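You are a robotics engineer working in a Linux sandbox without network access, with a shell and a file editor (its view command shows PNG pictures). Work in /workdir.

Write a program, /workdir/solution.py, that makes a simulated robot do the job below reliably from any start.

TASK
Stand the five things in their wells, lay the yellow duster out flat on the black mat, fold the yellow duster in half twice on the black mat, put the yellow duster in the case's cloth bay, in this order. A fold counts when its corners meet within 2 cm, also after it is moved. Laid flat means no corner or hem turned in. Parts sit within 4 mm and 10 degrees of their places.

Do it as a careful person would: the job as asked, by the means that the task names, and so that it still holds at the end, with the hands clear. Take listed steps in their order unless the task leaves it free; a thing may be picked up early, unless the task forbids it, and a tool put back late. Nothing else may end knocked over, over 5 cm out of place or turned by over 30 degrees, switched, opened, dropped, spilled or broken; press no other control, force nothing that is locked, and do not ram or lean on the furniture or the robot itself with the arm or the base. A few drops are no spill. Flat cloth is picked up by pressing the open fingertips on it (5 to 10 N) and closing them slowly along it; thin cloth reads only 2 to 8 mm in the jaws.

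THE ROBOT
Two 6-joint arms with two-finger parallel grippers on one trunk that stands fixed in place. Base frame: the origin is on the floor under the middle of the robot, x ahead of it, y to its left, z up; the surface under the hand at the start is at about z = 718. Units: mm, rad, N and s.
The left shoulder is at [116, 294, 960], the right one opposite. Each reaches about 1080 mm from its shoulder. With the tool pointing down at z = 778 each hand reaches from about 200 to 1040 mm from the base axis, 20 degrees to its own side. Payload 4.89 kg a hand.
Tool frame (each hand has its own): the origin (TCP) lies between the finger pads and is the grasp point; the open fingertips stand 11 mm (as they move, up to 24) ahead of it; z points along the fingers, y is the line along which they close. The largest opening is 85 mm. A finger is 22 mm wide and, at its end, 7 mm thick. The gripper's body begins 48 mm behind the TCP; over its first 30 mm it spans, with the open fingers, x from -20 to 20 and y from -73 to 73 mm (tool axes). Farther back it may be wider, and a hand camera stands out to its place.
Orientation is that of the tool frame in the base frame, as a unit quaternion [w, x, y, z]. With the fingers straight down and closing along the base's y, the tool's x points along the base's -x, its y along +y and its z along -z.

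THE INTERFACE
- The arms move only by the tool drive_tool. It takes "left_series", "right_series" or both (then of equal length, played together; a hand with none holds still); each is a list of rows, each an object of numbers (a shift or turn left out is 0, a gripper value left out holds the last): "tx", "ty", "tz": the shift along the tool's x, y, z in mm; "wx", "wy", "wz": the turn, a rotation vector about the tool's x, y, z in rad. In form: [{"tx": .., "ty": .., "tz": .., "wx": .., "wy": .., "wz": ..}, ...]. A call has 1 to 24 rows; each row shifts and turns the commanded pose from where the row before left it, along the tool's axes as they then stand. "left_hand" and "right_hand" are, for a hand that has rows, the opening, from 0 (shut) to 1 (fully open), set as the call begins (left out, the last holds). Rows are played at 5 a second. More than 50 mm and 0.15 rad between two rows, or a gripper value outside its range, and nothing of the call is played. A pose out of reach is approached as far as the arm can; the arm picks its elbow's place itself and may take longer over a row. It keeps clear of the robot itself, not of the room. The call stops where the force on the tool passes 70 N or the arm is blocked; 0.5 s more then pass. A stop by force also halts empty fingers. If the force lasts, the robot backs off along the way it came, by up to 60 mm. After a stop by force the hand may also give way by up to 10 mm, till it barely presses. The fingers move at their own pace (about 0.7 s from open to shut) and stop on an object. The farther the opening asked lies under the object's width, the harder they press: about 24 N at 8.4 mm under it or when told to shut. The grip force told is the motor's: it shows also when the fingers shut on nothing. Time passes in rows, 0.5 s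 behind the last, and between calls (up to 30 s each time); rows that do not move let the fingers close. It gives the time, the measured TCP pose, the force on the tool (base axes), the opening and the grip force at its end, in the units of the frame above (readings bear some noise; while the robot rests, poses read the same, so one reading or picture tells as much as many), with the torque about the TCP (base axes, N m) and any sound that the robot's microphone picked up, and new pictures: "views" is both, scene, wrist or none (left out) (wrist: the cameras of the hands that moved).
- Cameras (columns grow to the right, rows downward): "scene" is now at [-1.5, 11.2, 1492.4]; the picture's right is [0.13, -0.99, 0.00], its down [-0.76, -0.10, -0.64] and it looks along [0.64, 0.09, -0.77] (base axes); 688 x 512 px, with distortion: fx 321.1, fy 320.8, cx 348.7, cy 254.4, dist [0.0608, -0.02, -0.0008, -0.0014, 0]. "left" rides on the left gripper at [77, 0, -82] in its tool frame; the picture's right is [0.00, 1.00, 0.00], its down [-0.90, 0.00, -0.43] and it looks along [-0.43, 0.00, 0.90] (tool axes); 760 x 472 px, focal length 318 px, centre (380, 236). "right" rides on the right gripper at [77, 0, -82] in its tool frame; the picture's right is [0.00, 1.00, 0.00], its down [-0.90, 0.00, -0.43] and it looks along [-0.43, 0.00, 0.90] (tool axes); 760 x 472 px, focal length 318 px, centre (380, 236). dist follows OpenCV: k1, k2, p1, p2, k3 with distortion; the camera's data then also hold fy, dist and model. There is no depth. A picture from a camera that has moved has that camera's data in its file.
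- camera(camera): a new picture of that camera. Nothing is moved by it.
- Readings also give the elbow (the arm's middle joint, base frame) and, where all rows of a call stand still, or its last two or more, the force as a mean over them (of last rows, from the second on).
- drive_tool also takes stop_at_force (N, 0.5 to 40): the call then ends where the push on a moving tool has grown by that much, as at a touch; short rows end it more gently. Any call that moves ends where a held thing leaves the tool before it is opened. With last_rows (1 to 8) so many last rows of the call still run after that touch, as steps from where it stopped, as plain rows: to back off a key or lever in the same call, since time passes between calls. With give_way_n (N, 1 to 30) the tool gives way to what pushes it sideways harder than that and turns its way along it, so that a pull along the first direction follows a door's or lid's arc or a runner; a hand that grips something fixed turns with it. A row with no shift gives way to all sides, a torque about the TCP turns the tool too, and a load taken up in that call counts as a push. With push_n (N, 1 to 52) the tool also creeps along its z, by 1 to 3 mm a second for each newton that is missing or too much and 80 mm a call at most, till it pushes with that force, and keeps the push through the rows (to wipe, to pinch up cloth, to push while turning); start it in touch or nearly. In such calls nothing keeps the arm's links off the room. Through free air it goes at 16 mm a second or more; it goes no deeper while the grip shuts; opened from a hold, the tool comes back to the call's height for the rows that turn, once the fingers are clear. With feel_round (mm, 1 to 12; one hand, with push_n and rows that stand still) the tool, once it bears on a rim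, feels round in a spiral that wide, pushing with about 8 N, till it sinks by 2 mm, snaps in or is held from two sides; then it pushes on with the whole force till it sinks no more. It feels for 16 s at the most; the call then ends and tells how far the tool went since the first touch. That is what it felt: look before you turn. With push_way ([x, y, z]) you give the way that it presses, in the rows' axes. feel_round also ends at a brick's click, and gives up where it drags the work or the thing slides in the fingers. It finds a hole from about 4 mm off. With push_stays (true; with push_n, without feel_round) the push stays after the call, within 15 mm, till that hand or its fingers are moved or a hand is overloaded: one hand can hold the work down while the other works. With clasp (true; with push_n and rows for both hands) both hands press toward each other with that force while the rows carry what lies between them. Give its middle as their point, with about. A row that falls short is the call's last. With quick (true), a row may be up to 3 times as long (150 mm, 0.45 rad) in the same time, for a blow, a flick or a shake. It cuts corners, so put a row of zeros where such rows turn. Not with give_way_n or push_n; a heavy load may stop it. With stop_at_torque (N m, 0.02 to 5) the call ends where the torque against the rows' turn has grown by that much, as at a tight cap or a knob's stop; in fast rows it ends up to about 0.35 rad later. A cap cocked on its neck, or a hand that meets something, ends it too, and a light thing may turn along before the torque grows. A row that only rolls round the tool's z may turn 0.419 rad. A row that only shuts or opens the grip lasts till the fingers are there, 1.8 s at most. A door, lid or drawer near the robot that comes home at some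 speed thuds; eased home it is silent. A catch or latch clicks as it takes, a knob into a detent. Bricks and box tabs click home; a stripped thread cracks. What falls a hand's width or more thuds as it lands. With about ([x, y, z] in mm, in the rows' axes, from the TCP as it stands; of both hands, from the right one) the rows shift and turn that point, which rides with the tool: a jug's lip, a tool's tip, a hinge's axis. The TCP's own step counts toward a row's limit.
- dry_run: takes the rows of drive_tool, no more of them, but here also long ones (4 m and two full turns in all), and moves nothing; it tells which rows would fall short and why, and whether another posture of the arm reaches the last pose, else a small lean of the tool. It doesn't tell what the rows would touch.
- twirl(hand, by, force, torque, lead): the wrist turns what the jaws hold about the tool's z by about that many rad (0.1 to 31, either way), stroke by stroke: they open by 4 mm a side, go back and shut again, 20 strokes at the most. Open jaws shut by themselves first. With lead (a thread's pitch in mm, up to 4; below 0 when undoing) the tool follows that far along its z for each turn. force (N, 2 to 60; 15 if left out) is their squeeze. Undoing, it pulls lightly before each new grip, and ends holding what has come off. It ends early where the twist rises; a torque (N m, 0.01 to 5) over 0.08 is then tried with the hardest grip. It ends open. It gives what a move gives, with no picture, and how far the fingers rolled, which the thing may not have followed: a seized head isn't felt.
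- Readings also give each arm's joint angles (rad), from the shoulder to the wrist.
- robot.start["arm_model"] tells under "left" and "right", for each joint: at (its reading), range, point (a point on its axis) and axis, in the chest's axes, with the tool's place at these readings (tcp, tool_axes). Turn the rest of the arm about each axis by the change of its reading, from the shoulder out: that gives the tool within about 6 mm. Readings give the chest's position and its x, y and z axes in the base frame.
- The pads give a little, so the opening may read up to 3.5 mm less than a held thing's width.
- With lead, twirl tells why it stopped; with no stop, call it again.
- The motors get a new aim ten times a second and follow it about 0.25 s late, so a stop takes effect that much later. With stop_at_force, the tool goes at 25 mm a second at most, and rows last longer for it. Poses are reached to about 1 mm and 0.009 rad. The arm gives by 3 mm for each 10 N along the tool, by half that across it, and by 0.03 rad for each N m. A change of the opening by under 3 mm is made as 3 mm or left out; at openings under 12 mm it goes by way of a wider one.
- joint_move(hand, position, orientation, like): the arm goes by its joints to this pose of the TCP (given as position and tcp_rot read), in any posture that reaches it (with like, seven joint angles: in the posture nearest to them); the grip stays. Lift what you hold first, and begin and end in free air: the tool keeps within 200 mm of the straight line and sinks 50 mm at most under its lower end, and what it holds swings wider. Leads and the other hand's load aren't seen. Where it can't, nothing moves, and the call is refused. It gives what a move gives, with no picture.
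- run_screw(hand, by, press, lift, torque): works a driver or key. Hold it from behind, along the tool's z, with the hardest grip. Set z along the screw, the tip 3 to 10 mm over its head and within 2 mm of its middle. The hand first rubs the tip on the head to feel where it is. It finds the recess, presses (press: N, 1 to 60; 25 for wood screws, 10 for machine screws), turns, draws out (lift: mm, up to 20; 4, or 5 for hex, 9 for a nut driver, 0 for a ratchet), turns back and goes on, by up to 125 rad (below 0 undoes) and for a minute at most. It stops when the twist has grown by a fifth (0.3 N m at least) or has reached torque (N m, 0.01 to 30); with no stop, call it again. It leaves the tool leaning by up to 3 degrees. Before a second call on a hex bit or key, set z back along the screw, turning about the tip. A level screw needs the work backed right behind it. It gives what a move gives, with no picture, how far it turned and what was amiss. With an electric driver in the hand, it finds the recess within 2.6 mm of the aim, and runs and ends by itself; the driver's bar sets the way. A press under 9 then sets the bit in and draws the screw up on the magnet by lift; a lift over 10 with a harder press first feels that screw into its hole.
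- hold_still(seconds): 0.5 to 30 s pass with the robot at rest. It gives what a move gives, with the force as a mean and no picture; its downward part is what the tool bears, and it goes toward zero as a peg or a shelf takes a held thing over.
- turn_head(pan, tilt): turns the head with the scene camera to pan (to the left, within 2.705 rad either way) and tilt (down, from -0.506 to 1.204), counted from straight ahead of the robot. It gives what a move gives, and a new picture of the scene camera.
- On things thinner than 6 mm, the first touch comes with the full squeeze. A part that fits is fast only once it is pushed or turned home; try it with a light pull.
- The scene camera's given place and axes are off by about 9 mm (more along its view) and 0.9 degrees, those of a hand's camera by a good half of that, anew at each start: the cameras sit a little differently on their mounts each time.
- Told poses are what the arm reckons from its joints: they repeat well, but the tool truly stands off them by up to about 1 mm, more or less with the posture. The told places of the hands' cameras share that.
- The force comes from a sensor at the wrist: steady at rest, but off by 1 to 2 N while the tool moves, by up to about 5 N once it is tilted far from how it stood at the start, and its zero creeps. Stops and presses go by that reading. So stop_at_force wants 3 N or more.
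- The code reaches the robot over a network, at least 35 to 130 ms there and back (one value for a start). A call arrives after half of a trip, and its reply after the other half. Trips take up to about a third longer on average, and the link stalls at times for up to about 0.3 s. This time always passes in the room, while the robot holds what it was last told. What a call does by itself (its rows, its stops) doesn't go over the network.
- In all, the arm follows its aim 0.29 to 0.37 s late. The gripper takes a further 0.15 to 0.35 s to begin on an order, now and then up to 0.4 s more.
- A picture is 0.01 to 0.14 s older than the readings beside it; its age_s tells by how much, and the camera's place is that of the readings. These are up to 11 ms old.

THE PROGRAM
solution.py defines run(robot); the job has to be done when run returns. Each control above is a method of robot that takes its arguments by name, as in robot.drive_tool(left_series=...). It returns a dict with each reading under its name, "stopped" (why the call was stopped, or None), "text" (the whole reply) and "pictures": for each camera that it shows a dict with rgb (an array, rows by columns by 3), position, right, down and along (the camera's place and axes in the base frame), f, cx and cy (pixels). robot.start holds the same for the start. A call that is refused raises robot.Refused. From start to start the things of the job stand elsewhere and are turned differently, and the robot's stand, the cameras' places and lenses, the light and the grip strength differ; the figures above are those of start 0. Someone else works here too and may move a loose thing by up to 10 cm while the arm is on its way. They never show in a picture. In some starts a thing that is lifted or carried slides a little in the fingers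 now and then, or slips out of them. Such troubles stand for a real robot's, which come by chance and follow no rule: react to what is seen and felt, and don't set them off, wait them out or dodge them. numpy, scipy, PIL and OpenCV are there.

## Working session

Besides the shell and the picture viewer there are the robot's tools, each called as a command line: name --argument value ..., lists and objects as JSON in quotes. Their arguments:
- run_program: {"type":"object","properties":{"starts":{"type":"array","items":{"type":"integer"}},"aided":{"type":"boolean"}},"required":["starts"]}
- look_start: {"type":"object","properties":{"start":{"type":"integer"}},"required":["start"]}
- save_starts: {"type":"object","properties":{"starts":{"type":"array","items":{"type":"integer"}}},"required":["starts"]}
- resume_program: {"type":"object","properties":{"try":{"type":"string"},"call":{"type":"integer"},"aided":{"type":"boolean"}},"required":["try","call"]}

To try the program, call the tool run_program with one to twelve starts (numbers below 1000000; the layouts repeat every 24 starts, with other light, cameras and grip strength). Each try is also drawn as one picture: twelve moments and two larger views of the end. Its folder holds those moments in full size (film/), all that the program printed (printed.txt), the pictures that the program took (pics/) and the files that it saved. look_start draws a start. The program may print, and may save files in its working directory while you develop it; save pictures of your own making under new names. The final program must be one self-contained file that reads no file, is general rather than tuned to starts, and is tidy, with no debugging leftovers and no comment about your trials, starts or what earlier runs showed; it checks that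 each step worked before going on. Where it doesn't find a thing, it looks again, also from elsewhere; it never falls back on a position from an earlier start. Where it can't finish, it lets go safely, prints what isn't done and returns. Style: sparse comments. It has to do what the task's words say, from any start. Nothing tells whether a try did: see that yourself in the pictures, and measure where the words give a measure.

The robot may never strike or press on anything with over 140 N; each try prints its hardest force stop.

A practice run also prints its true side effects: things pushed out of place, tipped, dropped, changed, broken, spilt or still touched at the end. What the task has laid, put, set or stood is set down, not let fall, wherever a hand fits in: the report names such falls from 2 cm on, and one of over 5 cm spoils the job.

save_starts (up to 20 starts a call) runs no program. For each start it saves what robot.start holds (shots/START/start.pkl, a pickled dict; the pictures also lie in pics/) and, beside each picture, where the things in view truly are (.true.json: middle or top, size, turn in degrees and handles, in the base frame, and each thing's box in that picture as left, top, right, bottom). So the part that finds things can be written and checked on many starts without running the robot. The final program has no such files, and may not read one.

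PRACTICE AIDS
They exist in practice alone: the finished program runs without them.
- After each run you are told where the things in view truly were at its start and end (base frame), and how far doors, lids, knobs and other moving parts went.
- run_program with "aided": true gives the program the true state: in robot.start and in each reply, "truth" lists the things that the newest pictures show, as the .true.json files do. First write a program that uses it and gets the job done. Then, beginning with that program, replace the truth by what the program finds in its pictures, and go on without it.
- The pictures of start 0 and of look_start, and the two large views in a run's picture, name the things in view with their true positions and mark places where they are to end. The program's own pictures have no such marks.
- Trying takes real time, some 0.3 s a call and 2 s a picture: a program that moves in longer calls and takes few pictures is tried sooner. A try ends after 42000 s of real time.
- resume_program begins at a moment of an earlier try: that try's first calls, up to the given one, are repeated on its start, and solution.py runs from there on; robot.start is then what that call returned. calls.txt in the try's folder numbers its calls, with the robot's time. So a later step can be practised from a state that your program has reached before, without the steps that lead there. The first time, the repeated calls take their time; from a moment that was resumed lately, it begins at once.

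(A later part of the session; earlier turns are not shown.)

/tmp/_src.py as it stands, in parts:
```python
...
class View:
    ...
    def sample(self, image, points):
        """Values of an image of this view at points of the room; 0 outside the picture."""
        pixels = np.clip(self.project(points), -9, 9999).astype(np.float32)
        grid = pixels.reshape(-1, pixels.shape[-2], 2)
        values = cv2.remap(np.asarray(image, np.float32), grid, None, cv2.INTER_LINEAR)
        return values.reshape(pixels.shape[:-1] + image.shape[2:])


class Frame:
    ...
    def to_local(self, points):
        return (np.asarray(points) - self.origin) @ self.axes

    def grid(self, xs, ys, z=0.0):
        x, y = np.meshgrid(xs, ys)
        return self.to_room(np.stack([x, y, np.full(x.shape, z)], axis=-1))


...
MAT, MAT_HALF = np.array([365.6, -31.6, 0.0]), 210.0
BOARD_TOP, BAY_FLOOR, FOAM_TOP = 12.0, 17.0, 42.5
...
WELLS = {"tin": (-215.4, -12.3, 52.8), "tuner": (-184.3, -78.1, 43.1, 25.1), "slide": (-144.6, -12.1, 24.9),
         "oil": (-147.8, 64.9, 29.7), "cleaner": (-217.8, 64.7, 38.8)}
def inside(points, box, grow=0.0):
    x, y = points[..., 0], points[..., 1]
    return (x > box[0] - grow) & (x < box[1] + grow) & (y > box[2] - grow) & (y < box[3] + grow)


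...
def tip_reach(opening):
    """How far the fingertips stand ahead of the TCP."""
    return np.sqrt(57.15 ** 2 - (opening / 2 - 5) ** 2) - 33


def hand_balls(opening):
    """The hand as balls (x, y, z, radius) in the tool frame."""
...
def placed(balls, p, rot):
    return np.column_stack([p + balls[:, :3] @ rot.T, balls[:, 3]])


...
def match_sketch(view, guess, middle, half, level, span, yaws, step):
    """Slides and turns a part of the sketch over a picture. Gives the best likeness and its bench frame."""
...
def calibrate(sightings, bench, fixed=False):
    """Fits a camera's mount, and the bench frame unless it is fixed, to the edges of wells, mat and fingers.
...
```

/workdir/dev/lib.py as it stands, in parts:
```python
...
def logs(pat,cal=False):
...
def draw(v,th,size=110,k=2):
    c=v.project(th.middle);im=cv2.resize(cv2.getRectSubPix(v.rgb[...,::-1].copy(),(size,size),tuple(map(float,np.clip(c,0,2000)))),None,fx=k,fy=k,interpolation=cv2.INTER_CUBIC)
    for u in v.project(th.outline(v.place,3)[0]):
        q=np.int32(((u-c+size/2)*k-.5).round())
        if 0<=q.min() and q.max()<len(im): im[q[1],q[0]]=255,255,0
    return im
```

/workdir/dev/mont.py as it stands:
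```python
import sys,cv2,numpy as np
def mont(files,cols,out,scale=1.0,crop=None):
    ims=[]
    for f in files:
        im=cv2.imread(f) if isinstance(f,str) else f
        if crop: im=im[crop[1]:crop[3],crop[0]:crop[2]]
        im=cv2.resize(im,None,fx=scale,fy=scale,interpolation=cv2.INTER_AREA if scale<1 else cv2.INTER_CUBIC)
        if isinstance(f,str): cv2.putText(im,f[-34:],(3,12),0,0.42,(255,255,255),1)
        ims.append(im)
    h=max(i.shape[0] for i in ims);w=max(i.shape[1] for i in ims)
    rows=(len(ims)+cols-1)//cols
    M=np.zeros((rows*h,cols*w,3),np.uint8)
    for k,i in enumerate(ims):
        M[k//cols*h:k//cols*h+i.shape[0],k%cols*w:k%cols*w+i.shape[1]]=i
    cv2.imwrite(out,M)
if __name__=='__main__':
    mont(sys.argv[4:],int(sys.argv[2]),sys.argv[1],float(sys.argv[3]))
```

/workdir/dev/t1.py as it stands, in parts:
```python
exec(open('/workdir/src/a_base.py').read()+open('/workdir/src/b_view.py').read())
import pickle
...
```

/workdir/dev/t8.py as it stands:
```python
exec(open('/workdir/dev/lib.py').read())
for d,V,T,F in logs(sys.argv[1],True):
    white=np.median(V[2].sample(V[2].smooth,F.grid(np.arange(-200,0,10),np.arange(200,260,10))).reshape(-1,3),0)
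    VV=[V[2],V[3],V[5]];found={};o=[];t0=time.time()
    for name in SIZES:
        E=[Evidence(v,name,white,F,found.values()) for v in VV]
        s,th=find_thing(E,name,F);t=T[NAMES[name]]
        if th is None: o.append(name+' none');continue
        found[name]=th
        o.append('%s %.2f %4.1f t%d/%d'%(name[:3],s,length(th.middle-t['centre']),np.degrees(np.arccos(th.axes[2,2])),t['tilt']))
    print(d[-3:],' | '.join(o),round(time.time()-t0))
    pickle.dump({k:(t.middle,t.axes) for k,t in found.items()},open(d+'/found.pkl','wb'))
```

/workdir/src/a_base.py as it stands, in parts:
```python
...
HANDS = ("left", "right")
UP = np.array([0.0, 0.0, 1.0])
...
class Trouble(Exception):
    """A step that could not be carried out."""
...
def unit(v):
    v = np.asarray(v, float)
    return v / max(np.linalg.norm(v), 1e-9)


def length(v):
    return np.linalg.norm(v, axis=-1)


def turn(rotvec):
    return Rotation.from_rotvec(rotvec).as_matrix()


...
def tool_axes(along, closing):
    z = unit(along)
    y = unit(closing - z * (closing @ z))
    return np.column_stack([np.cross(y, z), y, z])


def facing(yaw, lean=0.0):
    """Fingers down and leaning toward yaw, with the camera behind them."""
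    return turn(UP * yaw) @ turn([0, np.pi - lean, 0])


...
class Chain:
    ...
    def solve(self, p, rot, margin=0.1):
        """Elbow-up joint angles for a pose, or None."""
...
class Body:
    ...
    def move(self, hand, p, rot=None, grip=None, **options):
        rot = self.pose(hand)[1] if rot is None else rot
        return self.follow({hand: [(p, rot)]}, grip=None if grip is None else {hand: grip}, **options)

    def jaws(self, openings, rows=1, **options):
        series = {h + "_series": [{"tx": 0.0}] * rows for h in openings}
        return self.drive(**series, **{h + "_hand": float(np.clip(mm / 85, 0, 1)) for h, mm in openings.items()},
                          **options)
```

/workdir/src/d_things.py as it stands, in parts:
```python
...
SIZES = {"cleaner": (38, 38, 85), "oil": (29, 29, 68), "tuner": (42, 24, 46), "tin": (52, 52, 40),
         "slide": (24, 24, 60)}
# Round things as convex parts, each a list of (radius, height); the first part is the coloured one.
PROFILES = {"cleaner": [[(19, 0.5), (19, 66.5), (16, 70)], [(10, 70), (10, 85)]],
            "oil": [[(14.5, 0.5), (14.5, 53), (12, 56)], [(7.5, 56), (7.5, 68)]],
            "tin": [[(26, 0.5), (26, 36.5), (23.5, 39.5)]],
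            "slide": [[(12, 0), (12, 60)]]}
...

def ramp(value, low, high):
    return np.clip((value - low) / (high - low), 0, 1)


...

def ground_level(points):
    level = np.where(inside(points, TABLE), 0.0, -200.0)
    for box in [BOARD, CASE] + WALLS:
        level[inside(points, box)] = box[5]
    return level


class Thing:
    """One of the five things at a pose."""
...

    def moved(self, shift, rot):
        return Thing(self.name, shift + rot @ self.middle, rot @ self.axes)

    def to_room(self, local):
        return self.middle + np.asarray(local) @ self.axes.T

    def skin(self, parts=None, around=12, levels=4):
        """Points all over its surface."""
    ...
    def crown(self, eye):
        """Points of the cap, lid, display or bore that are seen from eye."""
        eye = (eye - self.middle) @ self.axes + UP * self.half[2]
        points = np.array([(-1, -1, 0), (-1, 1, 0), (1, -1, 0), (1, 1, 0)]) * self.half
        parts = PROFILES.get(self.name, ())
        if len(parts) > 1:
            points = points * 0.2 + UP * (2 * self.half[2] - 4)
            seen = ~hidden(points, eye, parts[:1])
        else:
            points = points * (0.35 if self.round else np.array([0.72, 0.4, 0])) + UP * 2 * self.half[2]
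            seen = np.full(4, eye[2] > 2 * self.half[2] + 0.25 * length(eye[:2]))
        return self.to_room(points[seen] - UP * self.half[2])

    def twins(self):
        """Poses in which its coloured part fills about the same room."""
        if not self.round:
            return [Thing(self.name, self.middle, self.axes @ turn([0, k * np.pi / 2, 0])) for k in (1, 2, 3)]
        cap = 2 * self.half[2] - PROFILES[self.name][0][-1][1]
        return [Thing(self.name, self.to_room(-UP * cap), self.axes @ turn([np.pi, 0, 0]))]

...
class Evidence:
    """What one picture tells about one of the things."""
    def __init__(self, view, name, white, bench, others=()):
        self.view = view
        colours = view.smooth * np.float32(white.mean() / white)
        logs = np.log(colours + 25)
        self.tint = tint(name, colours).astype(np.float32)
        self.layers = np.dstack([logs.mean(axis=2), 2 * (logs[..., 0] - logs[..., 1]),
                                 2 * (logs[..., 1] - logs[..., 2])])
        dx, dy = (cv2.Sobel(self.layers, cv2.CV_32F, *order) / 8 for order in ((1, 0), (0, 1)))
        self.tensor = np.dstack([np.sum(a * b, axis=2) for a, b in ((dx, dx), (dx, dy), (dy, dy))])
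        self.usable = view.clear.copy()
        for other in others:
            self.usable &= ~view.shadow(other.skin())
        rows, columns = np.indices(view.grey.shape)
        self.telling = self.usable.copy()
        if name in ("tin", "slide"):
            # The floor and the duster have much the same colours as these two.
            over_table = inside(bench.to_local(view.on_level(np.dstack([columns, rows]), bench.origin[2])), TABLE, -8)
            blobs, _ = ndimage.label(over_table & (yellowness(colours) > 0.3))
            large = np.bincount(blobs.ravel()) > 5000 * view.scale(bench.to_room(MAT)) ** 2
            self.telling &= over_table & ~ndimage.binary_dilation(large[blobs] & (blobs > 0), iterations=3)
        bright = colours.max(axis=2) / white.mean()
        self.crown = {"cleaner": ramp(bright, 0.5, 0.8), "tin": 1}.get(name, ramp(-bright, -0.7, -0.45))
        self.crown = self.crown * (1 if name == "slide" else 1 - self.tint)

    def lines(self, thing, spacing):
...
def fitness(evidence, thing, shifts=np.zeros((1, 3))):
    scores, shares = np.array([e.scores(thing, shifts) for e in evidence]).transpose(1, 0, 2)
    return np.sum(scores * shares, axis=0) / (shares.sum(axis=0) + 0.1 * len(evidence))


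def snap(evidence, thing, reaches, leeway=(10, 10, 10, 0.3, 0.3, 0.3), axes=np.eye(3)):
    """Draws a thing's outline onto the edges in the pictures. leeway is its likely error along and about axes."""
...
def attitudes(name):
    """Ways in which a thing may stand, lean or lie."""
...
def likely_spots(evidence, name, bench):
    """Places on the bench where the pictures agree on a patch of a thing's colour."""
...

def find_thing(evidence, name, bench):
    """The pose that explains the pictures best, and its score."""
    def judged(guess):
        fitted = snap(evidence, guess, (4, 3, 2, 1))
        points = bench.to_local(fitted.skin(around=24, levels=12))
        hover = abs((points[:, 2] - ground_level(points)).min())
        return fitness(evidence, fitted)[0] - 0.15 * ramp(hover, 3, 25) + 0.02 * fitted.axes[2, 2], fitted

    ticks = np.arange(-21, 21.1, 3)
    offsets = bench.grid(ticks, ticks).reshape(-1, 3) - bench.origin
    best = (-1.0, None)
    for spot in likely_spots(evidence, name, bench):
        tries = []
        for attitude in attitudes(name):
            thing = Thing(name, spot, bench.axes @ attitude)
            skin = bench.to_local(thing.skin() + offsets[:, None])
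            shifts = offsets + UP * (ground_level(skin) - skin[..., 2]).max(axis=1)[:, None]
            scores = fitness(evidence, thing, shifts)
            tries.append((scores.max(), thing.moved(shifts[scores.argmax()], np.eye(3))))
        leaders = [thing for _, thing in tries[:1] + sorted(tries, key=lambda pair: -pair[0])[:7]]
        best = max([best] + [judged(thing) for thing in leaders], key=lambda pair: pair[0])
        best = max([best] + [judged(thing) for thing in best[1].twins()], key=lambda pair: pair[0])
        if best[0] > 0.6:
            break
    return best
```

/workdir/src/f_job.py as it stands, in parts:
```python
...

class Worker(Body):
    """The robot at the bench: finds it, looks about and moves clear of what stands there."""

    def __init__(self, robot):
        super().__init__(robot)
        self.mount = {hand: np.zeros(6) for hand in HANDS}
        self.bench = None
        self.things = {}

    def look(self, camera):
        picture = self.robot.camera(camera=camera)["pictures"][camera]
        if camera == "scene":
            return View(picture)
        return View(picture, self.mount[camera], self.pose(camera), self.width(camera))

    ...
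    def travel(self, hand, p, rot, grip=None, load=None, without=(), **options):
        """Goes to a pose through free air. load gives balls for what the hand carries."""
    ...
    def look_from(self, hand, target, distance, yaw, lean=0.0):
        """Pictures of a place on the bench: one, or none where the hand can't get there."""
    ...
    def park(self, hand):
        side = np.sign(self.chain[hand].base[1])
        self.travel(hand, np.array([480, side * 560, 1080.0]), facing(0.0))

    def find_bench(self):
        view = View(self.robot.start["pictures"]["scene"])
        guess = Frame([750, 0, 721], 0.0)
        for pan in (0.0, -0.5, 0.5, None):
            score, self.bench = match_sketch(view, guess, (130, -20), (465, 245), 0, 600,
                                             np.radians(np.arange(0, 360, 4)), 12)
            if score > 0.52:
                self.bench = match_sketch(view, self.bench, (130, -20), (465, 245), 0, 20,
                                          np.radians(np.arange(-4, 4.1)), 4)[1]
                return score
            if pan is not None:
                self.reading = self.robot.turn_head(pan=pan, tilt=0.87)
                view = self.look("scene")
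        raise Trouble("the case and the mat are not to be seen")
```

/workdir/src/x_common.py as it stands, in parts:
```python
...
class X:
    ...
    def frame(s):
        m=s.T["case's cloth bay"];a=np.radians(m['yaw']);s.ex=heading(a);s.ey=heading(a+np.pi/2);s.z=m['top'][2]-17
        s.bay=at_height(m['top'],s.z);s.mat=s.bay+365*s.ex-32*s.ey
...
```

```bash
cd /workdir && python3 - <<'EOF'
s=open('src/d_things.py').read()
a=s.index('PROFILES = ');b=s.index('def ramp')
s=s[:a]+'''PROFILES = {"cleaner": [[(19, 1.5), (19, 68.5), (17.5, 70.5)], [(10, 70.5), (10, 85.5)]],
            "oil": [[(14.5, 1.5), (14.5, 53.5), (13, 56)], [(7.5, 56), (7.5, 68.3)]],
            "tin": [[(26, 1.5), (26, 34), (24.3, 39.7)]],
            "slide": [[(12, 0), (12, 60)]]}
TOP_RINGS = {"tin": 23.2, "slide": 9.3}


'''+s[b:]
s=s.replace('''def ground_level(points):''','''def ground_level(points, grow=0.0):''').replace("level[inside(points, box)] = box[5]","level[inside(points, box, grow)] = box[5]")
s=s.replace("(ground_level(skin) -","(ground_level(skin, -3) -").replace("ground_level(points)).min()","ground_level(points, -2)).min()")
s=s.replace("points = points * 0.2 + UP * (2 * self.half[2] - 4)","points = np.vstack([points * 0.2 + UP * (2 * self.half[2] - down) for down in (3, 11)])")
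open('src/d_things.py','w').write(s)
s=open('src/a_base.py').read()
s=s.replace('''def facing(''','''def compose(a, b):
    """Poses are pairs of a place and axes; this is b, given in the frame of a."""
    return a[0] + a[1] @ b[0], a[1] @ b[1]


def inverse(a):
    return -a[1].T @ a[0], a[1].T


def facing(''')
open('src/a_base.py','w').write(s)
s=open('src/f_job.py').read()
s=s.replace("                return score\n","                return\n").replace("self.bench = None","self.bench = self.white = self.hand = None")
s+='''
    def survey(self):
        """Finds the bench exactly, and with it how the working hand's camera sits. Returns the pictures taken."""
        self.find_bench()
        wells = self.bench.to_room([-180, 0, 0])
        self.hand, idle = sorted(HANDS, key=lambda h: length(wells - self.chain[h].base))
        self.park(idle)
        sightings = []
        for place in [OVERVIEWS[0], (MAT, 430, np.pi / 2), OVERVIEWS[1], ((-185, -5, 43), 200, 2.4), OVERVIEWS[2]]:
            middle, half = (MAT, (235, 235)) if place[0] is MAT else ((-110, 0, FOAM_TOP), (175, 140))
            for view in self.look_from(self.hand, *place):
                score, seeming = match_sketch(view, self.bench, middle[:2], half, middle[2], 40 if sightings else 80,
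                                              np.radians(np.arange(-4, 4.1)), 2.5)
                if score > 0.4:
                    self.bench = self.bench if sightings else seeming
                    sightings.append((view, seeming, middle))
        if len(sightings) < 3:
            raise Trouble("the case is not to be seen from close by")
        self.mount[self.hand], self.bench = calibrate(sightings, self.bench)
        views = [view for view, _, _ in sightings]
        table = self.bench.grid(np.arange(-250, 100, 10), np.arange(190, 260, 10))
        self.white = np.median(np.vstack([v.sample(v.smooth, table)[v.sample(v.clear, table) > 0.5] for v in views]), 0)
        return views
'''
s=s.replace('''class Worker(Body):''','''OVERVIEWS = [((-70, -160, 30), 400, np.pi / 2), ((-20, -180, 30), 340, np.pi / 2 + 0.65, 0.15),
             ((-160, -170, 30), 340, np.pi / 2 - 0.7, 0.15)]


class Worker(Body):''')
open('src/f_job.py','w').write(s)
EOF
sed -i 's/VV=\[V\[2\],V\[3\],V\[5\]\]/VV=[V[2],V[3],V[5],V[6]]/' dev/t8.py; python3 dev/t8.py '019*'
cat > src/g_pack.py <<'EOF'


# ---------------------------------------------------------------- standing the things in their wells

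# How far above a thing's foot the fingers end.
GRIP_LEVEL = {"tin": 20, "cleaner": 42, "oil": 31, "slide": 33, "tuner": 24}


def grips(name):
    """Ways to hold a thing: the tool's pose in the thing's frame, the thing's width there, and a cost."""
    size = SIZES[name]
    for lean, inset, side in itertools.product(np.radians([0, -12, 12, -24, 24, -36, 36, -47, -57, -66]), (17, 11, 6),
                                               range(1 if name in PROFILES else 2)):
        rot, width = facing(side * np.pi / 2, lean), size[1 - side]
        height = GRIP_LEVEL[name] + inset * np.cos(lean) + 9 * abs(np.sin(lean)) - size[2] / 2
        if lean or inset == 17:
            yield (UP * height - rot[:, 2] * (tip_reach(width) - inset), rot), width, lean ** 2 + (17 - inset) / 15


class Packer(Worker):

    def seat(self, name):
        return Thing(name, self.bench.to_room([*WELLS[name][:2], BAY_FLOOR + SIZES[name][2] / 2]), self.bench.axes)

    def seated(self, name):
        thing = self.things.get(name)
        return thing is not None and length(thing.middle - self.seat(name).middle) < 3.5 and thing.axes[2, 2] > 0.985

    def evidence(self, views, name):
        others = [thing for other, thing in self.things.items() if other != name]
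        depth = (lambda view: length(self.things[name].middle - view.place)) if name in self.things else (lambda _: 1e4)
        return [Evidence(view, name, self.white, self.bench,
                         [other for other in others if length(other.middle - view.place) < depth(view)])
                for view in views]

    def find_things(self, views=None):
        """Finds all five, with a closer look at those that are unclear or don't stand upright."""
        views = views or [view for place in OVERVIEWS for view in self.look_from(self.hand, *place)]
        scores, self.things = {}, {}
        for name in SIZES:
            scores[name], thing = find_thing(self.evidence(views, name), name, self.bench, self.seat(name))
            if scores[name] > 0.38:
                self.things[name] = thing
        for name in SIZES:
            thing = self.things.get(name)
            if thing and (self.seated(name) or scores[name] > 0.6 and thing.axes[2, 2] > 0.85):
                continue
            spots = [(-280, -190, 30), (120, -190, 30), (-80, -40, 30), MAT, (-400, 0, 0), (0, 200, 0)]
            for spot in [self.bench.to_local(thing.middle)] + spots if thing else spots:
                closer = [view for yaw in (-0.9, 0.9)
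                          for view in self.look_from(self.hand, spot, 260, np.pi / 2 + yaw, 0.15)]
                self.things.pop(name, None)
                score, thing = find_thing(self.evidence(closer, name), name, self.bench, thing or self.seat(name))
                if score > 0.45:
                    self.things[name] = thing
                    break

    def access(self, thing, grip, openings, obstacles, picking):
        """The best turn about a thing's own axis to reach it with a grip: (cost, tool pose, opening), or None."""
        chain, options = self.chain[self.hand], []
        axes = thing.axes
        if thing.round:
            axes = tool_axes(axes[:, 2], np.cross(UP, axes[:, 2]) if abs(axes[2, 2]) < 0.99 else self.bench.axes[:, 1])
        for angle in np.linspace(0, 2 * np.pi, 36 if thing.round else 2, endpoint=False):
            p, rot = compose((thing.middle, axes @ turn(UP * angle)), grip)
            back = unit(UP - rot[:, 2]) * 65 if picking else UP * 40
            joints = [chain.solve(p + back * k, rot, margin=0.03) for k in (0, 0.5, 1)]
            if any(q is None for q in joints) or np.abs(joints[0] - joints[2]).max() > 1:
                continue
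            q = joints[0]
            strain = (2 * ramp(-q[2], -0.6, 0) ** 2 + 0.05 * abs(q[5]) + 0.5 * ramp(abs(q[5]), 2.85, 3.05)
                      + ramp(abs(np.cos(q[4])), 0.5, 1) + (1 + rot[2, 2]))
            for narrower, opening in enumerate(openings):
                local = hand_balls(opening)
                balls = np.vstack([self.balls(self.hand, p + back * k, rot, q, local)
                                   for k, q in zip((0, 0.5, 1), joints)] + [placed(hand_balls(openings[-1] - 8), p, rot)])
                balls[:, 3] += np.minimum(balls[:, 3] - 3.7, 20) * 0.3
                gap = obstacles.gap(balls)
                if gap > 0.5:
                    options.append((strain + 3 / (gap + 1.5) + 0.15 * narrower, (p, rot), opening))
                if gap > 12:
                    break
        return min(options, key=lambda option: option[0], default=None)

    def plan(self, name, goal):
        """The best way to bring a thing to a goal: (cost, pick pose, opening, place pose, width), or None."""
        obstacles, plans = self.obstacles(without=[name]), []
        thing = self.things[name]
        for start in [thing] + (thing.twins() if name == "slide" and thing.axes[2, 2] < 0.5 else []):
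            for grip, width, cost in grips(name):
                if plans and cost > min(plan[0] for plan in plans):
                    continue
                place = self.access(goal, grip, [width + 10], obstacles, False)
                pick = place and self.access(start, grip, [width + 26, width + 16, width + 8], obstacles, True)
                if pick:
                    plans.append((cost + place[0] + pick[0], pick[1], pick[2], place[1], width))
        return min(plans, key=lambda plan: plan[0], default=None)

    def as_expected(self, view):
        """Whether the things that a picture shows well are still where they were."""
        for name, thing in self.things.items():
            evidence = self.evidence([view], name)
            if not self.seated(name) and evidence[0].scores(thing, np.zeros((1, 3)))[1] > 0.7:
                if fitness(evidence, snap(evidence, thing, (3, 2, 1), (1, 1, 1, 0.03, 0.03, 0.03))) < 0.25:
                    return False
        return True

    def pick(self, name, pose, opening, width):
        """Takes a thing up. Returns it as it lies in the tool's frame."""
        hand, thing = self.hand, self.things[name]
        p, rot = pose
        back = unit(UP - rot[:, 2])
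        self.travel(hand, p + back * 65, rot, grip=opening)
        view = self.look(hand)
        if not self.as_expected(view):
            raise Trouble("something has been moved")
        seen = snap(self.evidence([view], name), thing, (3, 2, 1), (0.5, 0.5, 0.05, 0.002, 0.002, 0.02))
        p, rot = compose((seen.middle, seen.axes), compose(inverse((thing.middle, thing.axes)), pose))
        if self.move(hand, p, rot, stop_at_force=8):
            self.move(hand, p + back * 65, rot)
            raise Trouble(f"the fingers met something at the {name}")
        self.jaws({hand: width + 3}, rows=2)
        self.jaws({hand: width - 12}, rows=3)
        if abs(self.width(hand) - width + 1) > 4:
            self.jaws({hand: opening}, rows=3)
            self.move(hand, p + back * 65, rot)
            raise Trouble(f"the {name} was missed")
        del self.things[name]
        held = seen.moved(*inverse(self.pose(hand)))
        self.move(hand, p + UP * 45, rot, step=20)
        return held

    def in_hand(self, held, width):
        """Looks how a thing now lies in the fingers."""
        if self.width(self.hand) < width - 5:
            raise Trouble(f"the {held.name} slipped from the fingers")
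        view = self.look(self.hand)
        evidence = [Evidence(view, held.name, self.white, self.bench)]
        p, rot = view.tool
        ticks = np.arange(-12, 12.1, 1.5)
        shifts = np.array([(x, 0, z) for x in ticks for z in ticks])
        squared = tool_axes(held.axes[:, 2] * [1, 0, 1], np.array([0, 1.0, 0]))
        if not held.round:
            squared = max((squared @ turn(UP * k * np.pi / 2) for k in range(4)), key=lambda a: np.sum(a * held.axes))
        held = Thing(held.name, held.middle * [1, 0, 1], squared)
        tries = []
        for angle in np.radians([0, -4, 4, -8, 8, -13, 13, -19, 19, -26, 26]):
            thing = held.moved(p, rot @ turn([0, angle, 0]))
            scores = fitness(evidence, thing, shifts @ rot.T)
            tries.append((scores.max(), thing.moved(rot @ shifts[scores.argmax()], np.eye(3))))
        guesses = [held.moved(p, rot)] + [thing for _, thing in sorted(tries, key=lambda pair: -pair[0])[:3]]
        fits = [snap(evidence, guess, (3, 2, 1, 0.7), (0.5, 0.1, 0.5, 0.002, 0.01, 0.002), rot) for guess in guesses]
        scores = [fitness(evidence, thing)[0] + 0.05 * (thing is fits[0]) for thing in fits]
        return fits[int(np.argmax(scores))].moved(*inverse(view.tool)), view

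    def put(self, held, width, pose, goal):
        hand, name = self.hand, held.name
        into_well = goal.middle[2] - goal.half[2] < self.bench.origin[2] + ground_level(self.bench.to_local([goal.middle]))[0] - 5
        rim = FOAM_TOP - BAY_FLOOR if into_well else 0
        for _ in range(3):
            load = np.column_stack([held.skin(), np.full(len(held.skin()), 3.0)])
            self.travel(hand, pose[0] + UP * (rim + 14), pose[1], load=load, step=35)
            held, view = self.in_hand(held, width)
            before, pose = pose, self.aligned(held, pose[1], goal)
            if length(pose[0] - before[0]) < 4:
                break
        self.lower(held, pose, rim, view)
        self.jaws({hand: width + 9}, rows=4)
        self.things[name] = goal
        p, rot = self.pose(hand)
        self.move(hand, p + unit(UP * 1.5 - rot[:, 2]) * 60, step=25)

    def lower(self, held, pose, rim, view):
        hand = self.hand
        p, rot = pose
        self.move(hand, p + UP * (rim + 5), rot, step=10)
        self.move(hand, p + UP * max(0, rim + 2 - GRIP_LEVEL[held.name]), rot, stop_at_force=6)

    @staticmethod
    def aligned(held, rot, goal):
        """The tool pose, with axes near rot, that brings a held thing to the goal."""
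        axes = rot @ held.axes
        if held.round:
            axes = tool_axes(goal.axes[:, 2], axes[:, 1])
        else:
            axes = goal.axes @ turn(UP * np.pi * (axes[:, 0] @ goal.axes[:, 0] < 0))
        return compose((goal.middle, axes), inverse((held.middle, held.axes)))

    def pack_next(self):
        waiting = [name for name in GRIP_LEVEL if name in self.things and not self.seated(name)]
        for name in waiting:
            plan = self.plan(name, self.seat(name))
            if plan:
                _, pick, opening, place, width = plan
                held = self.pick(name, pick, opening, width)
                return self.put(held, width, place, self.seat(name))
        raise Trouble("no plan")
EOF
python3 - <<'EOF'
s=open('/workdir/src/d_things.py').read()
s=s.replace("def find_thing(evidence, name, bench):","def find_thing(evidence, name, bench, hunch=None):").replace('''    best = (-1.0, None)
    for spot in likely_spots(evidence, name, bench):
''','''    best = judged(hunch) if hunch and evidence else (-1.0, None)
    for spot in likely_spots(evidence, name, bench) if evidence else ():
''')
open('/workdir/src/d_things.py','w').write(s)
EOF
cat > dev/t11.py <<'EOF'
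exec(open('/workdir/dev/lib.py').read())
class R: pass
for d,V,T,F in logs(sys.argv[1],True):
    r=R();r.start=start(int(d.split('start')[1]));w=Packer(r);w.bench=F;w.hand='left';t0=time.time()
    w.things={k:Thing(k,m,a) for k,(m,a) in pickle.load(open(d+'/found.pkl','rb')).items()};o=[]
    for _ in range(5):
        for n in GRIP_LEVEL:
            if w.seated(n): continue
            p=w.plan(n,w.seat(n))
            if p:
                w.things[n]=w.seat(n);L=lambda R:np.degrees(np.arccos(-R[2,2]))*np.sign(-R[2,0]);q=w.chain['left'].solve(*p[3],0)
                o.append('%s c%.1f %d>%d +%d e%.2f'%(n[:3],p[0],L(p[1][1]),L(p[3][1]),p[2]-p[4],q[2]));break
        else: o.append('STUCK '+str([n for n in SIZES if not w.seated(n)]));break
    print(d[-3:],' | '.join(o),round(time.time()-t0))
EOF
python3 dev/t11.py '019*'
```

```text
rt1 cle 0.75  0.9 t0/0 | oil 0.66  1.6 t0/0 | tun 0.62  1.0 t1/0 | tin 0.65  1.6 t20/20 | sli 0.70  1.9 t0/0 12
rt2 cle 0.74  0.3 t0/0 | oil 0.71  0.8 t0/0 | tun 0.69  1.2 t1/0 | tin 0.58  0.4 t22/22 | sli 0.61  1.3 t0/0 16
rt3 cle 0.76  0.3 t0/0 | oil 0.68  1.2 t0/0 | tun 0.66  1.9 t1/0 | tin 0.24 364.3 t78/0 | sli 0.33 11.6 t22/0 14
rt5 cle 0.75  0.8 t0/0 | oil 0.68  0.7 t0/0 | tun 0.71  0.9 t0/0 | tin 0.61  0.4 t0/0 | sli 0.71  0.9 t0/0 14
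t10 cle 0.80  0.6 t0/0 | oil 0.75  1.2 t0/0 | tun 0.74  1.1 t0/0 | tin 0.63  0.9 t0/0 | sli 0.61  1.1 t91/91 13
t11 cle 0.75  1.1 t0/0 | oil 0.69  1.2 t65/66 | tun 0.71  0.7 t0/0 | tin 0.62  1.4 t1/0 | sli 0.62  2.2 t0/0 8
t14 cle 0.75  1.5 t89/90 | oil 0.79  0.2 t0/0 | tun 0.72  0.9 t1/0 | tin 0.51  0.7 t14/17 | sli 0.74  0.5 t0/0 13
t16 cle 0.74  1.0 t0/0 | oil 0.67  1.0 t0/0 | tun 0.49  3.9 t8/0 | tin 0.61  1.5 t16/17 | sli 0.68  1.1 t0/0 18
t19 cle 0.60  1.3 t0/0 | oil 0.70  1.3 t0/0 | tun 0.73  1.5 t0/0 | tin 0.63  1.4 t1/0 | sli 0.75  1.5 t0/0 17
t21 cle 0.73  1.2 t0/0 | oil 0.74  1.5 t0/0 | tun 0.63  0.9 t89/90 | tin 0.64  2.5 t19/20 | sli 0.27 351.6 t72/0 11
t22 cle 0.75  0.9 t0/0 | oil 0.60  1.5 t89/90 | tun 0.66  0.4 t1/0 | tin 0.64  0.6 t1/0 | sli 0.64  0.7 t0/0 10
t23 cle 0.77  0.5 t0/0 | oil 0.77  0.7 t0/0 | tun 0.65  1.8 t153/29 | tin 0.62  1.9 t1/0 | sli 0.62  1.0 t0/0 14
rt1 cle c2.3 -47>-46 +26 e0.35 | oil c1.6 36>35 +26 e0.64 | sli c0.8 12>11 +26 e0.43 | STUCK ['tuner', 'tin'] 2
rt2 cle c2.1 -47>-46 +26 e0.44 | oil c1.5 36>35 +26 e0.65 | sli c0.6 11>11 +26 e0.52 | STUCK ['tuner', 'tin'] 3
rt3 cle c2.2 -46>-46 +26 e0.33 | oil c1.5 36>35 +26 e0.60 | STUCK ['tuner', 'tin', 'slide'] 4
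rt5 cle c0.7 24>23 +26 e0.56 | oil c1.0 12>11 +26 e0.49 | sli c0.6 0>0 +26 e0.64 | STUCK ['tuner', 'tin'] 4
t10 cle c1.2 35>35 +26 e0.52 | oil c1.1 24>23 +26 e0.60 | sli c4.8 22>-66 +26 e1.26 | STUCK ['tuner', 'tin'] 4
t11 cle c1.6 36>35 +26 e0.30 | oil c3.4 8>-57 +26 e0.83 | sli c0.6 12>11 +26 e0.59 | STUCK ['tuner', 'tin'] 3
t14 cle c2.7 -65>23 +26 e0.47 | oil c0.9 12>11 +26 e0.49 | sli c0.6 0>0 +26 e0.57 | STUCK ['tuner', 'tin'] 4
t16 cle c1.1 35>35 +26 e0.51 | oil c1.2 24>23 +26 e0.52 | sli c0.6 12>11 +26 e0.71 | STUCK ['tuner', 'tin'] 3
t19 cle c4.1 -47>-46 +26 e0.15 | oil c2.0 36>35 +26 e0.33 | sli c0.9 24>23 +26 e0.66 | STUCK ['tuner', 'tin'] 2
t21 cle c0.7 23>23 +26 e0.50 | oil c0.8 12>11 +26 e0.52 | STUCK ['tuner', 'tin', 'slide'] 5
t22 cle c1.1 35>35 +26 e0.60 | sli c0.8 12>11 +26 e0.79 | STUCK ['oil', 'tuner', 'tin'] 5
t23 cle c0.7 24>23 +26 e0.60 | oil c0.8 11>11 +26 e0.64 | sli c0.6 0>0 +26 e0.68 | STUCK ['tuner', 'tin'] 3
```

```bash
cd /workdir && python3 - <<'EOF'
s=open('src/d_things.py').read()
s=s.replace('''        self.crown = {"cleaner": ramp(bright, 0.5, 0.8), "tin": 1}.get(name, ramp(-bright, -0.7, -0.45))
        self.crown = self.crown * (1 if name == "slide" else 1 - self.tint)
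''','''        light, dark, plain = ramp(bright, 0.5, 0.8), ramp(-bright, -0.7, -0.45), 1 - self.tint
        self.crown = {"cleaner": plain * light, "oil": plain * (0.4 + 0.6 * dark), "slide": dark}.get(name, plain)
''')
s=s.replace('''            break
    return best
''','''            return best
    if name in PROFILES and evidence:
        tiles = bench.grid(np.arange(-400, 300, 45), np.arange(-255, 140, 45), 35).reshape(-1, 3)
        best = improved(best, [rested(spot, np.eye(3)) for spot in tiles], 4)
    return best
''')
a=s.index("        tries = []\n        for attitude");b=s.index("        if best[0] > 0.6:")
s=s[:a]+'''        tries = [rested(spot, attitude) for attitude in attitudes(name)]
        best = improved(improved(best, tries[:1], 1), tries, 7)
        best = improved(best, [(0, twin) for twin in best[1].twins()], 3)
'''+s[b:]
s=s.replace('''    ticks = np.arange(-21, 21.1, 3)
''','''    def rested(spot, attitude):
        thing = Thing(name, spot, bench.axes @ attitude)
        skin = bench.to_local(thing.skin() + offsets[:, None])
        shifts = offsets + UP * (ground_level(skin, -3) - skin[..., 2]).max(axis=1)[:, None]
        scores = fitness(evidence, thing, shifts)
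        return scores.max(), thing.moved(shifts[scores.argmax()], np.eye(3))

    def improved(so_far, guesses, count):
        leaders = sorted(guesses, key=lambda pair: -pair[0])[:count]
        return max([so_far] + [judged(thing) for _, thing in leaders], key=lambda pair: pair[0])

    ticks = np.arange(-21, 21.1, 3)
''')
s=s.replace("def moved(self, shift, rot):","def moved(self, shift, rot=np.eye(3)):").replace(", np.eye(3))\n\n    def improved",")\n\n    def improved")
open('src/d_things.py','w').write(s)
s=open('src/g_pack.py').read()
s=s.replace('''    for lean, inset, side in itertools.product(np.radians([0, -12, 12, -24, 24, -36, 36, -47, -57, -66]), (17, 11, 6),
                                               range(1 if name in PROFILES else 2)):''','''    leans = np.radians([0, -12, 12, -24, 24, -36, 36, -47, -57, -66, -78, -90])
    for lean, inset, side in itertools.product(leans, (17, 11, 6), range(1 if name in PROFILES else 2)):''')
a=s.index("        into_well = ");b=s.index("        for _ in range(3):")
s=s[:a]+'''        foot = self.bench.to_local([goal.to_room(-UP * goal.half[2])])
        rim = (ground_level(foot) - foot[:, 2])[0]
'''+s[b:]
s=s.replace("p + UP * max(0, rim + 2 - GRIP_LEVEL[held.name]), rot","p, rot")
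s=s.replace('''    def seated(''','''    def let_go_at(self, name):
        """The short things are let go just above the bottom of their wells, as the fingers don't fit in."""
        return self.seat(name).moved(UP * max(0, FOAM_TOP + 3 - BAY_FLOOR - GRIP_LEVEL[name]))

    def seated(''')
a=s.index("    def pack_next")
s=s[:a]+'''    def goals(self):
        """What may be done next: a thing into its well, or else onto a free spot, to be taken anew from there."""
        waiting = [name for name in GRIP_LEVEL if name in self.things and not self.seated(name)]
        yield from (self.let_go_at(name) for name in waiting)
        spots = list(itertools.product(range(-170, 111, 35), (-190,)))
        for name in waiting:
            others = np.array([t.middle for other, t in self.things.items() if other != name] + [np.zeros(3)])
            places = [self.bench.to_room([x, y, BOARD_TOP + SIZES[name][2] / 2]) for x, y in spots]
            for place in sorted(places, key=lambda p: -length(others - p).min())[:4]:
                if length(others - place).min() > 60:
                    yield Thing(name, place, self.bench.axes)

    def pack_next(self):
        for goal in self.goals():
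            plan = self.plan(goal.name, goal)
            if plan:
                _, pick, opening, place, width = plan
                return self.put(self.pick(goal.name, pick, opening, width), width, place, goal)
        raise Trouble("what is left can't be reached")
'''
open('src/g_pack.py','w').write(s)
s=open('dev/t11.py').read()
s=s.replace('''range(5):
        for n in GRIP_LEVEL:
            if w.seated(n): continue
            p=w.plan(n,w.seat(n))''','''range(8):
        if all(map(w.seated,SIZES)): break
        for g in w.goals():
            n=g.name;p=w.plan(n,g)''').replace("w.things[n]=w.seat(n)","w.things[n]=w.seat(n) if length(g.middle-w.seat(n).middle)<20 else g")
open('dev/t11.py','w').write(s)
EOF
python3 dev/t8.py '019*' | cut -c1-150; python3 dev/t11.py '019*'
```

```text
rt1 cle 0.75  0.9 t0/0 | oil 0.68  1.6 t0/0 | tun 0.67  1.0 t1/0 | tin 0.65  1.6 t20/20 | sli 0.70  1.9 t0/0 11
rt2 cle 0.74  0.3 t0/0 | oil 0.72  0.8 t0/0 | tun 0.70  1.2 t1/0 | tin 0.58  0.4 t22/22 | sli 0.61  1.3 t0/0 16
rt3 cle 0.76  0.3 t0/0 | oil 0.70  1.2 t0/0 | tun 0.69  1.9 t1/0 | tin 0.45  0.4 t1/0 | sli 0.70  0.5 t0/0 13
rt5 cle 0.75  0.8 t0/0 | oil 0.70  0.7 t0/0 | tun 0.73  0.9 t0/0 | tin 0.61  0.4 t0/0 | sli 0.71  0.9 t0/0 14
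t10 cle 0.80  0.6 t0/0 | oil 0.77  1.2 t0/0 | tun 0.74  1.1 t0/0 | tin 0.63  0.9 t0/0 | sli 0.61  1.1 t91/91 12
t11 cle 0.75  1.1 t0/0 | oil 0.70  1.2 t65/66 | tun 0.72  0.7 t0/0 | tin 0.62  1.4 t1/0 | sli 0.62  2.2 t0/0 9
t14 cle 0.75  1.5 t89/90 | oil 0.80  0.2 t0/0 | tun 0.75  0.9 t1/0 | tin 0.51  0.7 t14/17 | sli 0.74  0.5 t0/0 14
t16 cle 0.74  1.0 t0/0 | oil 0.69  1.0 t0/0 | tun 0.56  3.2 t5/0 | tin 0.61  1.5 t16/17 | sli 0.68  1.1 t0/0 16
t19 cle 0.60  1.2 t0/0 | oil 0.72  1.3 t0/0 | tun 0.75  1.5 t0/0 | tin 0.63  1.4 t1/0 | sli 0.75  1.5 t0/0 18
t21 cle 0.73  1.2 t0/0 | oil 0.75  1.5 t0/0 | tun 0.64  2.2 t3/90 | tin 0.64  2.5 t19/20 | sli 0.69  2.7 t0/0 12
t22 cle 0.75  0.9 t0/0 | oil 0.60  1.5 t89/90 | tun 0.72  0.4 t1/0 | tin 0.64  0.6 t1/0 | sli 0.64  0.7 t0/0 10
t23 cle 0.77  0.5 t0/0 | oil 0.78  0.7 t0/0 | tun 0.65  1.8 t153/29 | tin 0.62  1.9 t1/0 | sli 0.62  1.0 t0/0 15
rt1 tin c2.0 18>35 +26 e0.63 | cle c2.3 -47>-46 +26 e0.35 | oil c1.6 36>35 +26 e0.64 | sli c0.8 12>11 +26 e0.43 | tun c1.7 23>24 +26 e0.63 3
rt2 tin c1.6 11>23 +26 e0.50 | cle c2.1 -47>-46 +26 e0.44 | oil c1.5 36>35 +26 e0.65 | sli c0.6 11>11 +26 e0.52 | tun c1.4 12>11 +26 e0.61 3
rt3 tin c1.9 25>23 +26 e0.37 | cle c2.2 -46>-46 +26 e0.33 | oil c1.5 36>35 +26 e0.60 | sli c0.8 11>11 +26 e0.42 | tun c1.5 11>11 +26 e0.48 3
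rt5 tin c1.3 12>11 +26 e0.73 | cle c0.7 24>23 +26 e0.56 | oil c1.0 12>11 +26 e0.49 | sli c0.6 0>0 +26 e0.64 | tun c1.3 0>0 +26 e0.87 4
t10 tin c1.7 24>23 +26 e0.70 | cle c1.2 35>35 +26 e0.52 | oil c1.1 24>23 +26 e0.60 | sli c4.3 22>-66 +26 e1.26 | tun c1.4 12>11 +26 e0.77 5
t11 tin c1.6 23>23 +26 e0.62 | cle c1.6 35>35 +26 e0.30 | oil c3.4 8>-57 +26 e0.83 | sli c0.6 12>11 +26 e0.59 | tun c1.4 12>11 +26 e0.76 4
t14 tin c1.3 -3>11 +26 e0.59 | cle c2.7 -65>23 +26 e0.47 | oil c0.9 12>11 +26 e0.49 | sli c0.6 0>0 +26 e0.57 | tun c1.3 1>0 +26 e0.72 4
t16 tin c1.6 7>23 +26 e0.75 | cle c1.1 35>35 +26 e0.51 | oil c1.2 24>23 +26 e0.52 | sli c0.6 12>11 +26 e0.71 | tun c1.4 5>0 +26 e0.59 4
t19 tin c2.1 37>35 +26 e0.60 | cle c4.1 -47>-46 +26 e0.15 | oil c2.0 36>35 +26 e0.33 | sli c0.9 24>23 +26 e0.66 | tun c1.5 11>11 +26 e0.46 2
t21 tin c1.4 -11>11 +26 e0.61 | cle c0.7 23>23 +26 e0.50 | oil c0.8 12>11 +26 e0.52 | sli c0.6 0>0 +26 e0.59 | tun c1.4 9>11 +26 e0.96 3
t22 tin c1.6 24>23 +26 e0.71 | cle c1.1 35>35 +26 e0.60 | sli c0.8 12>11 +26 e0.79 | tun c1.4 13>11 +26 e0.80 | STUCK ['oil'] 15
t23 tin c1.4 12>11 +26 e0.67 | cle c0.7 24>23 +26 e0.60 | oil c0.8 11>11 +26 e0.64 | sli c0.6 0>0 +26 e0.68 | STUCK ['tuner'] 4
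```

```bash
cd /workdir && cat > dev/t9.py <<'EOF'
exec(open('/workdir/dev/lib.py').read())
ims=[]
for d,V,T,F in logs('019_start2[13]',True):
    m,a=pickle.load(open(d+'/found.pkl','rb'))['tuner'];t=Thing('tuner',m,a)
    ims+=[draw(V[i],t) for i in (2,3,5,6)]
    E=[Evidence(V[i],'tuner',np.array([178,170,165.]),F) for i in (2,3,5,6)]
    for u in [t]+t.twins():
        u=snap(E,u,(4,3,2,1));print(u.axes[2,2].round(2),fitness(E,u),np.array([e.scores(u,np.zeros((1,3))) for e in E]).ravel())
mont(ims,8,'/workdir/dev/m1.png')
EOF
python3 dev/t9.py
```

```text
1.0 [0.61] [0.74 1.   0.73 1.   0.   0.   0.   0.  ]
0.01 [0.63] [0.72 1.   0.8  1.   0.   0.   0.   0.  ]
-1.0 [0.63] [0.73 1.   0.79 1.   0.   0.   0.   0.  ]
-0.01 [0.63] [0.72 1.   0.8  1.   0.   0.   0.   0.  ]
-0.88 [0.69] [0.85 1.   0.8  1.   0.73 1.   0.3  0.1 ]
-0.19 [0.62] [0.73 1.   0.69 1.   0.71 1.   0.31 0.07]
0.88 [0.67] [0.79 1.   0.77 1.   0.78 1.   0.3  0.1 ]
0.19 [0.62] [0.74 1.   0.66 1.   0.73 1.   0.31 0.07]
```

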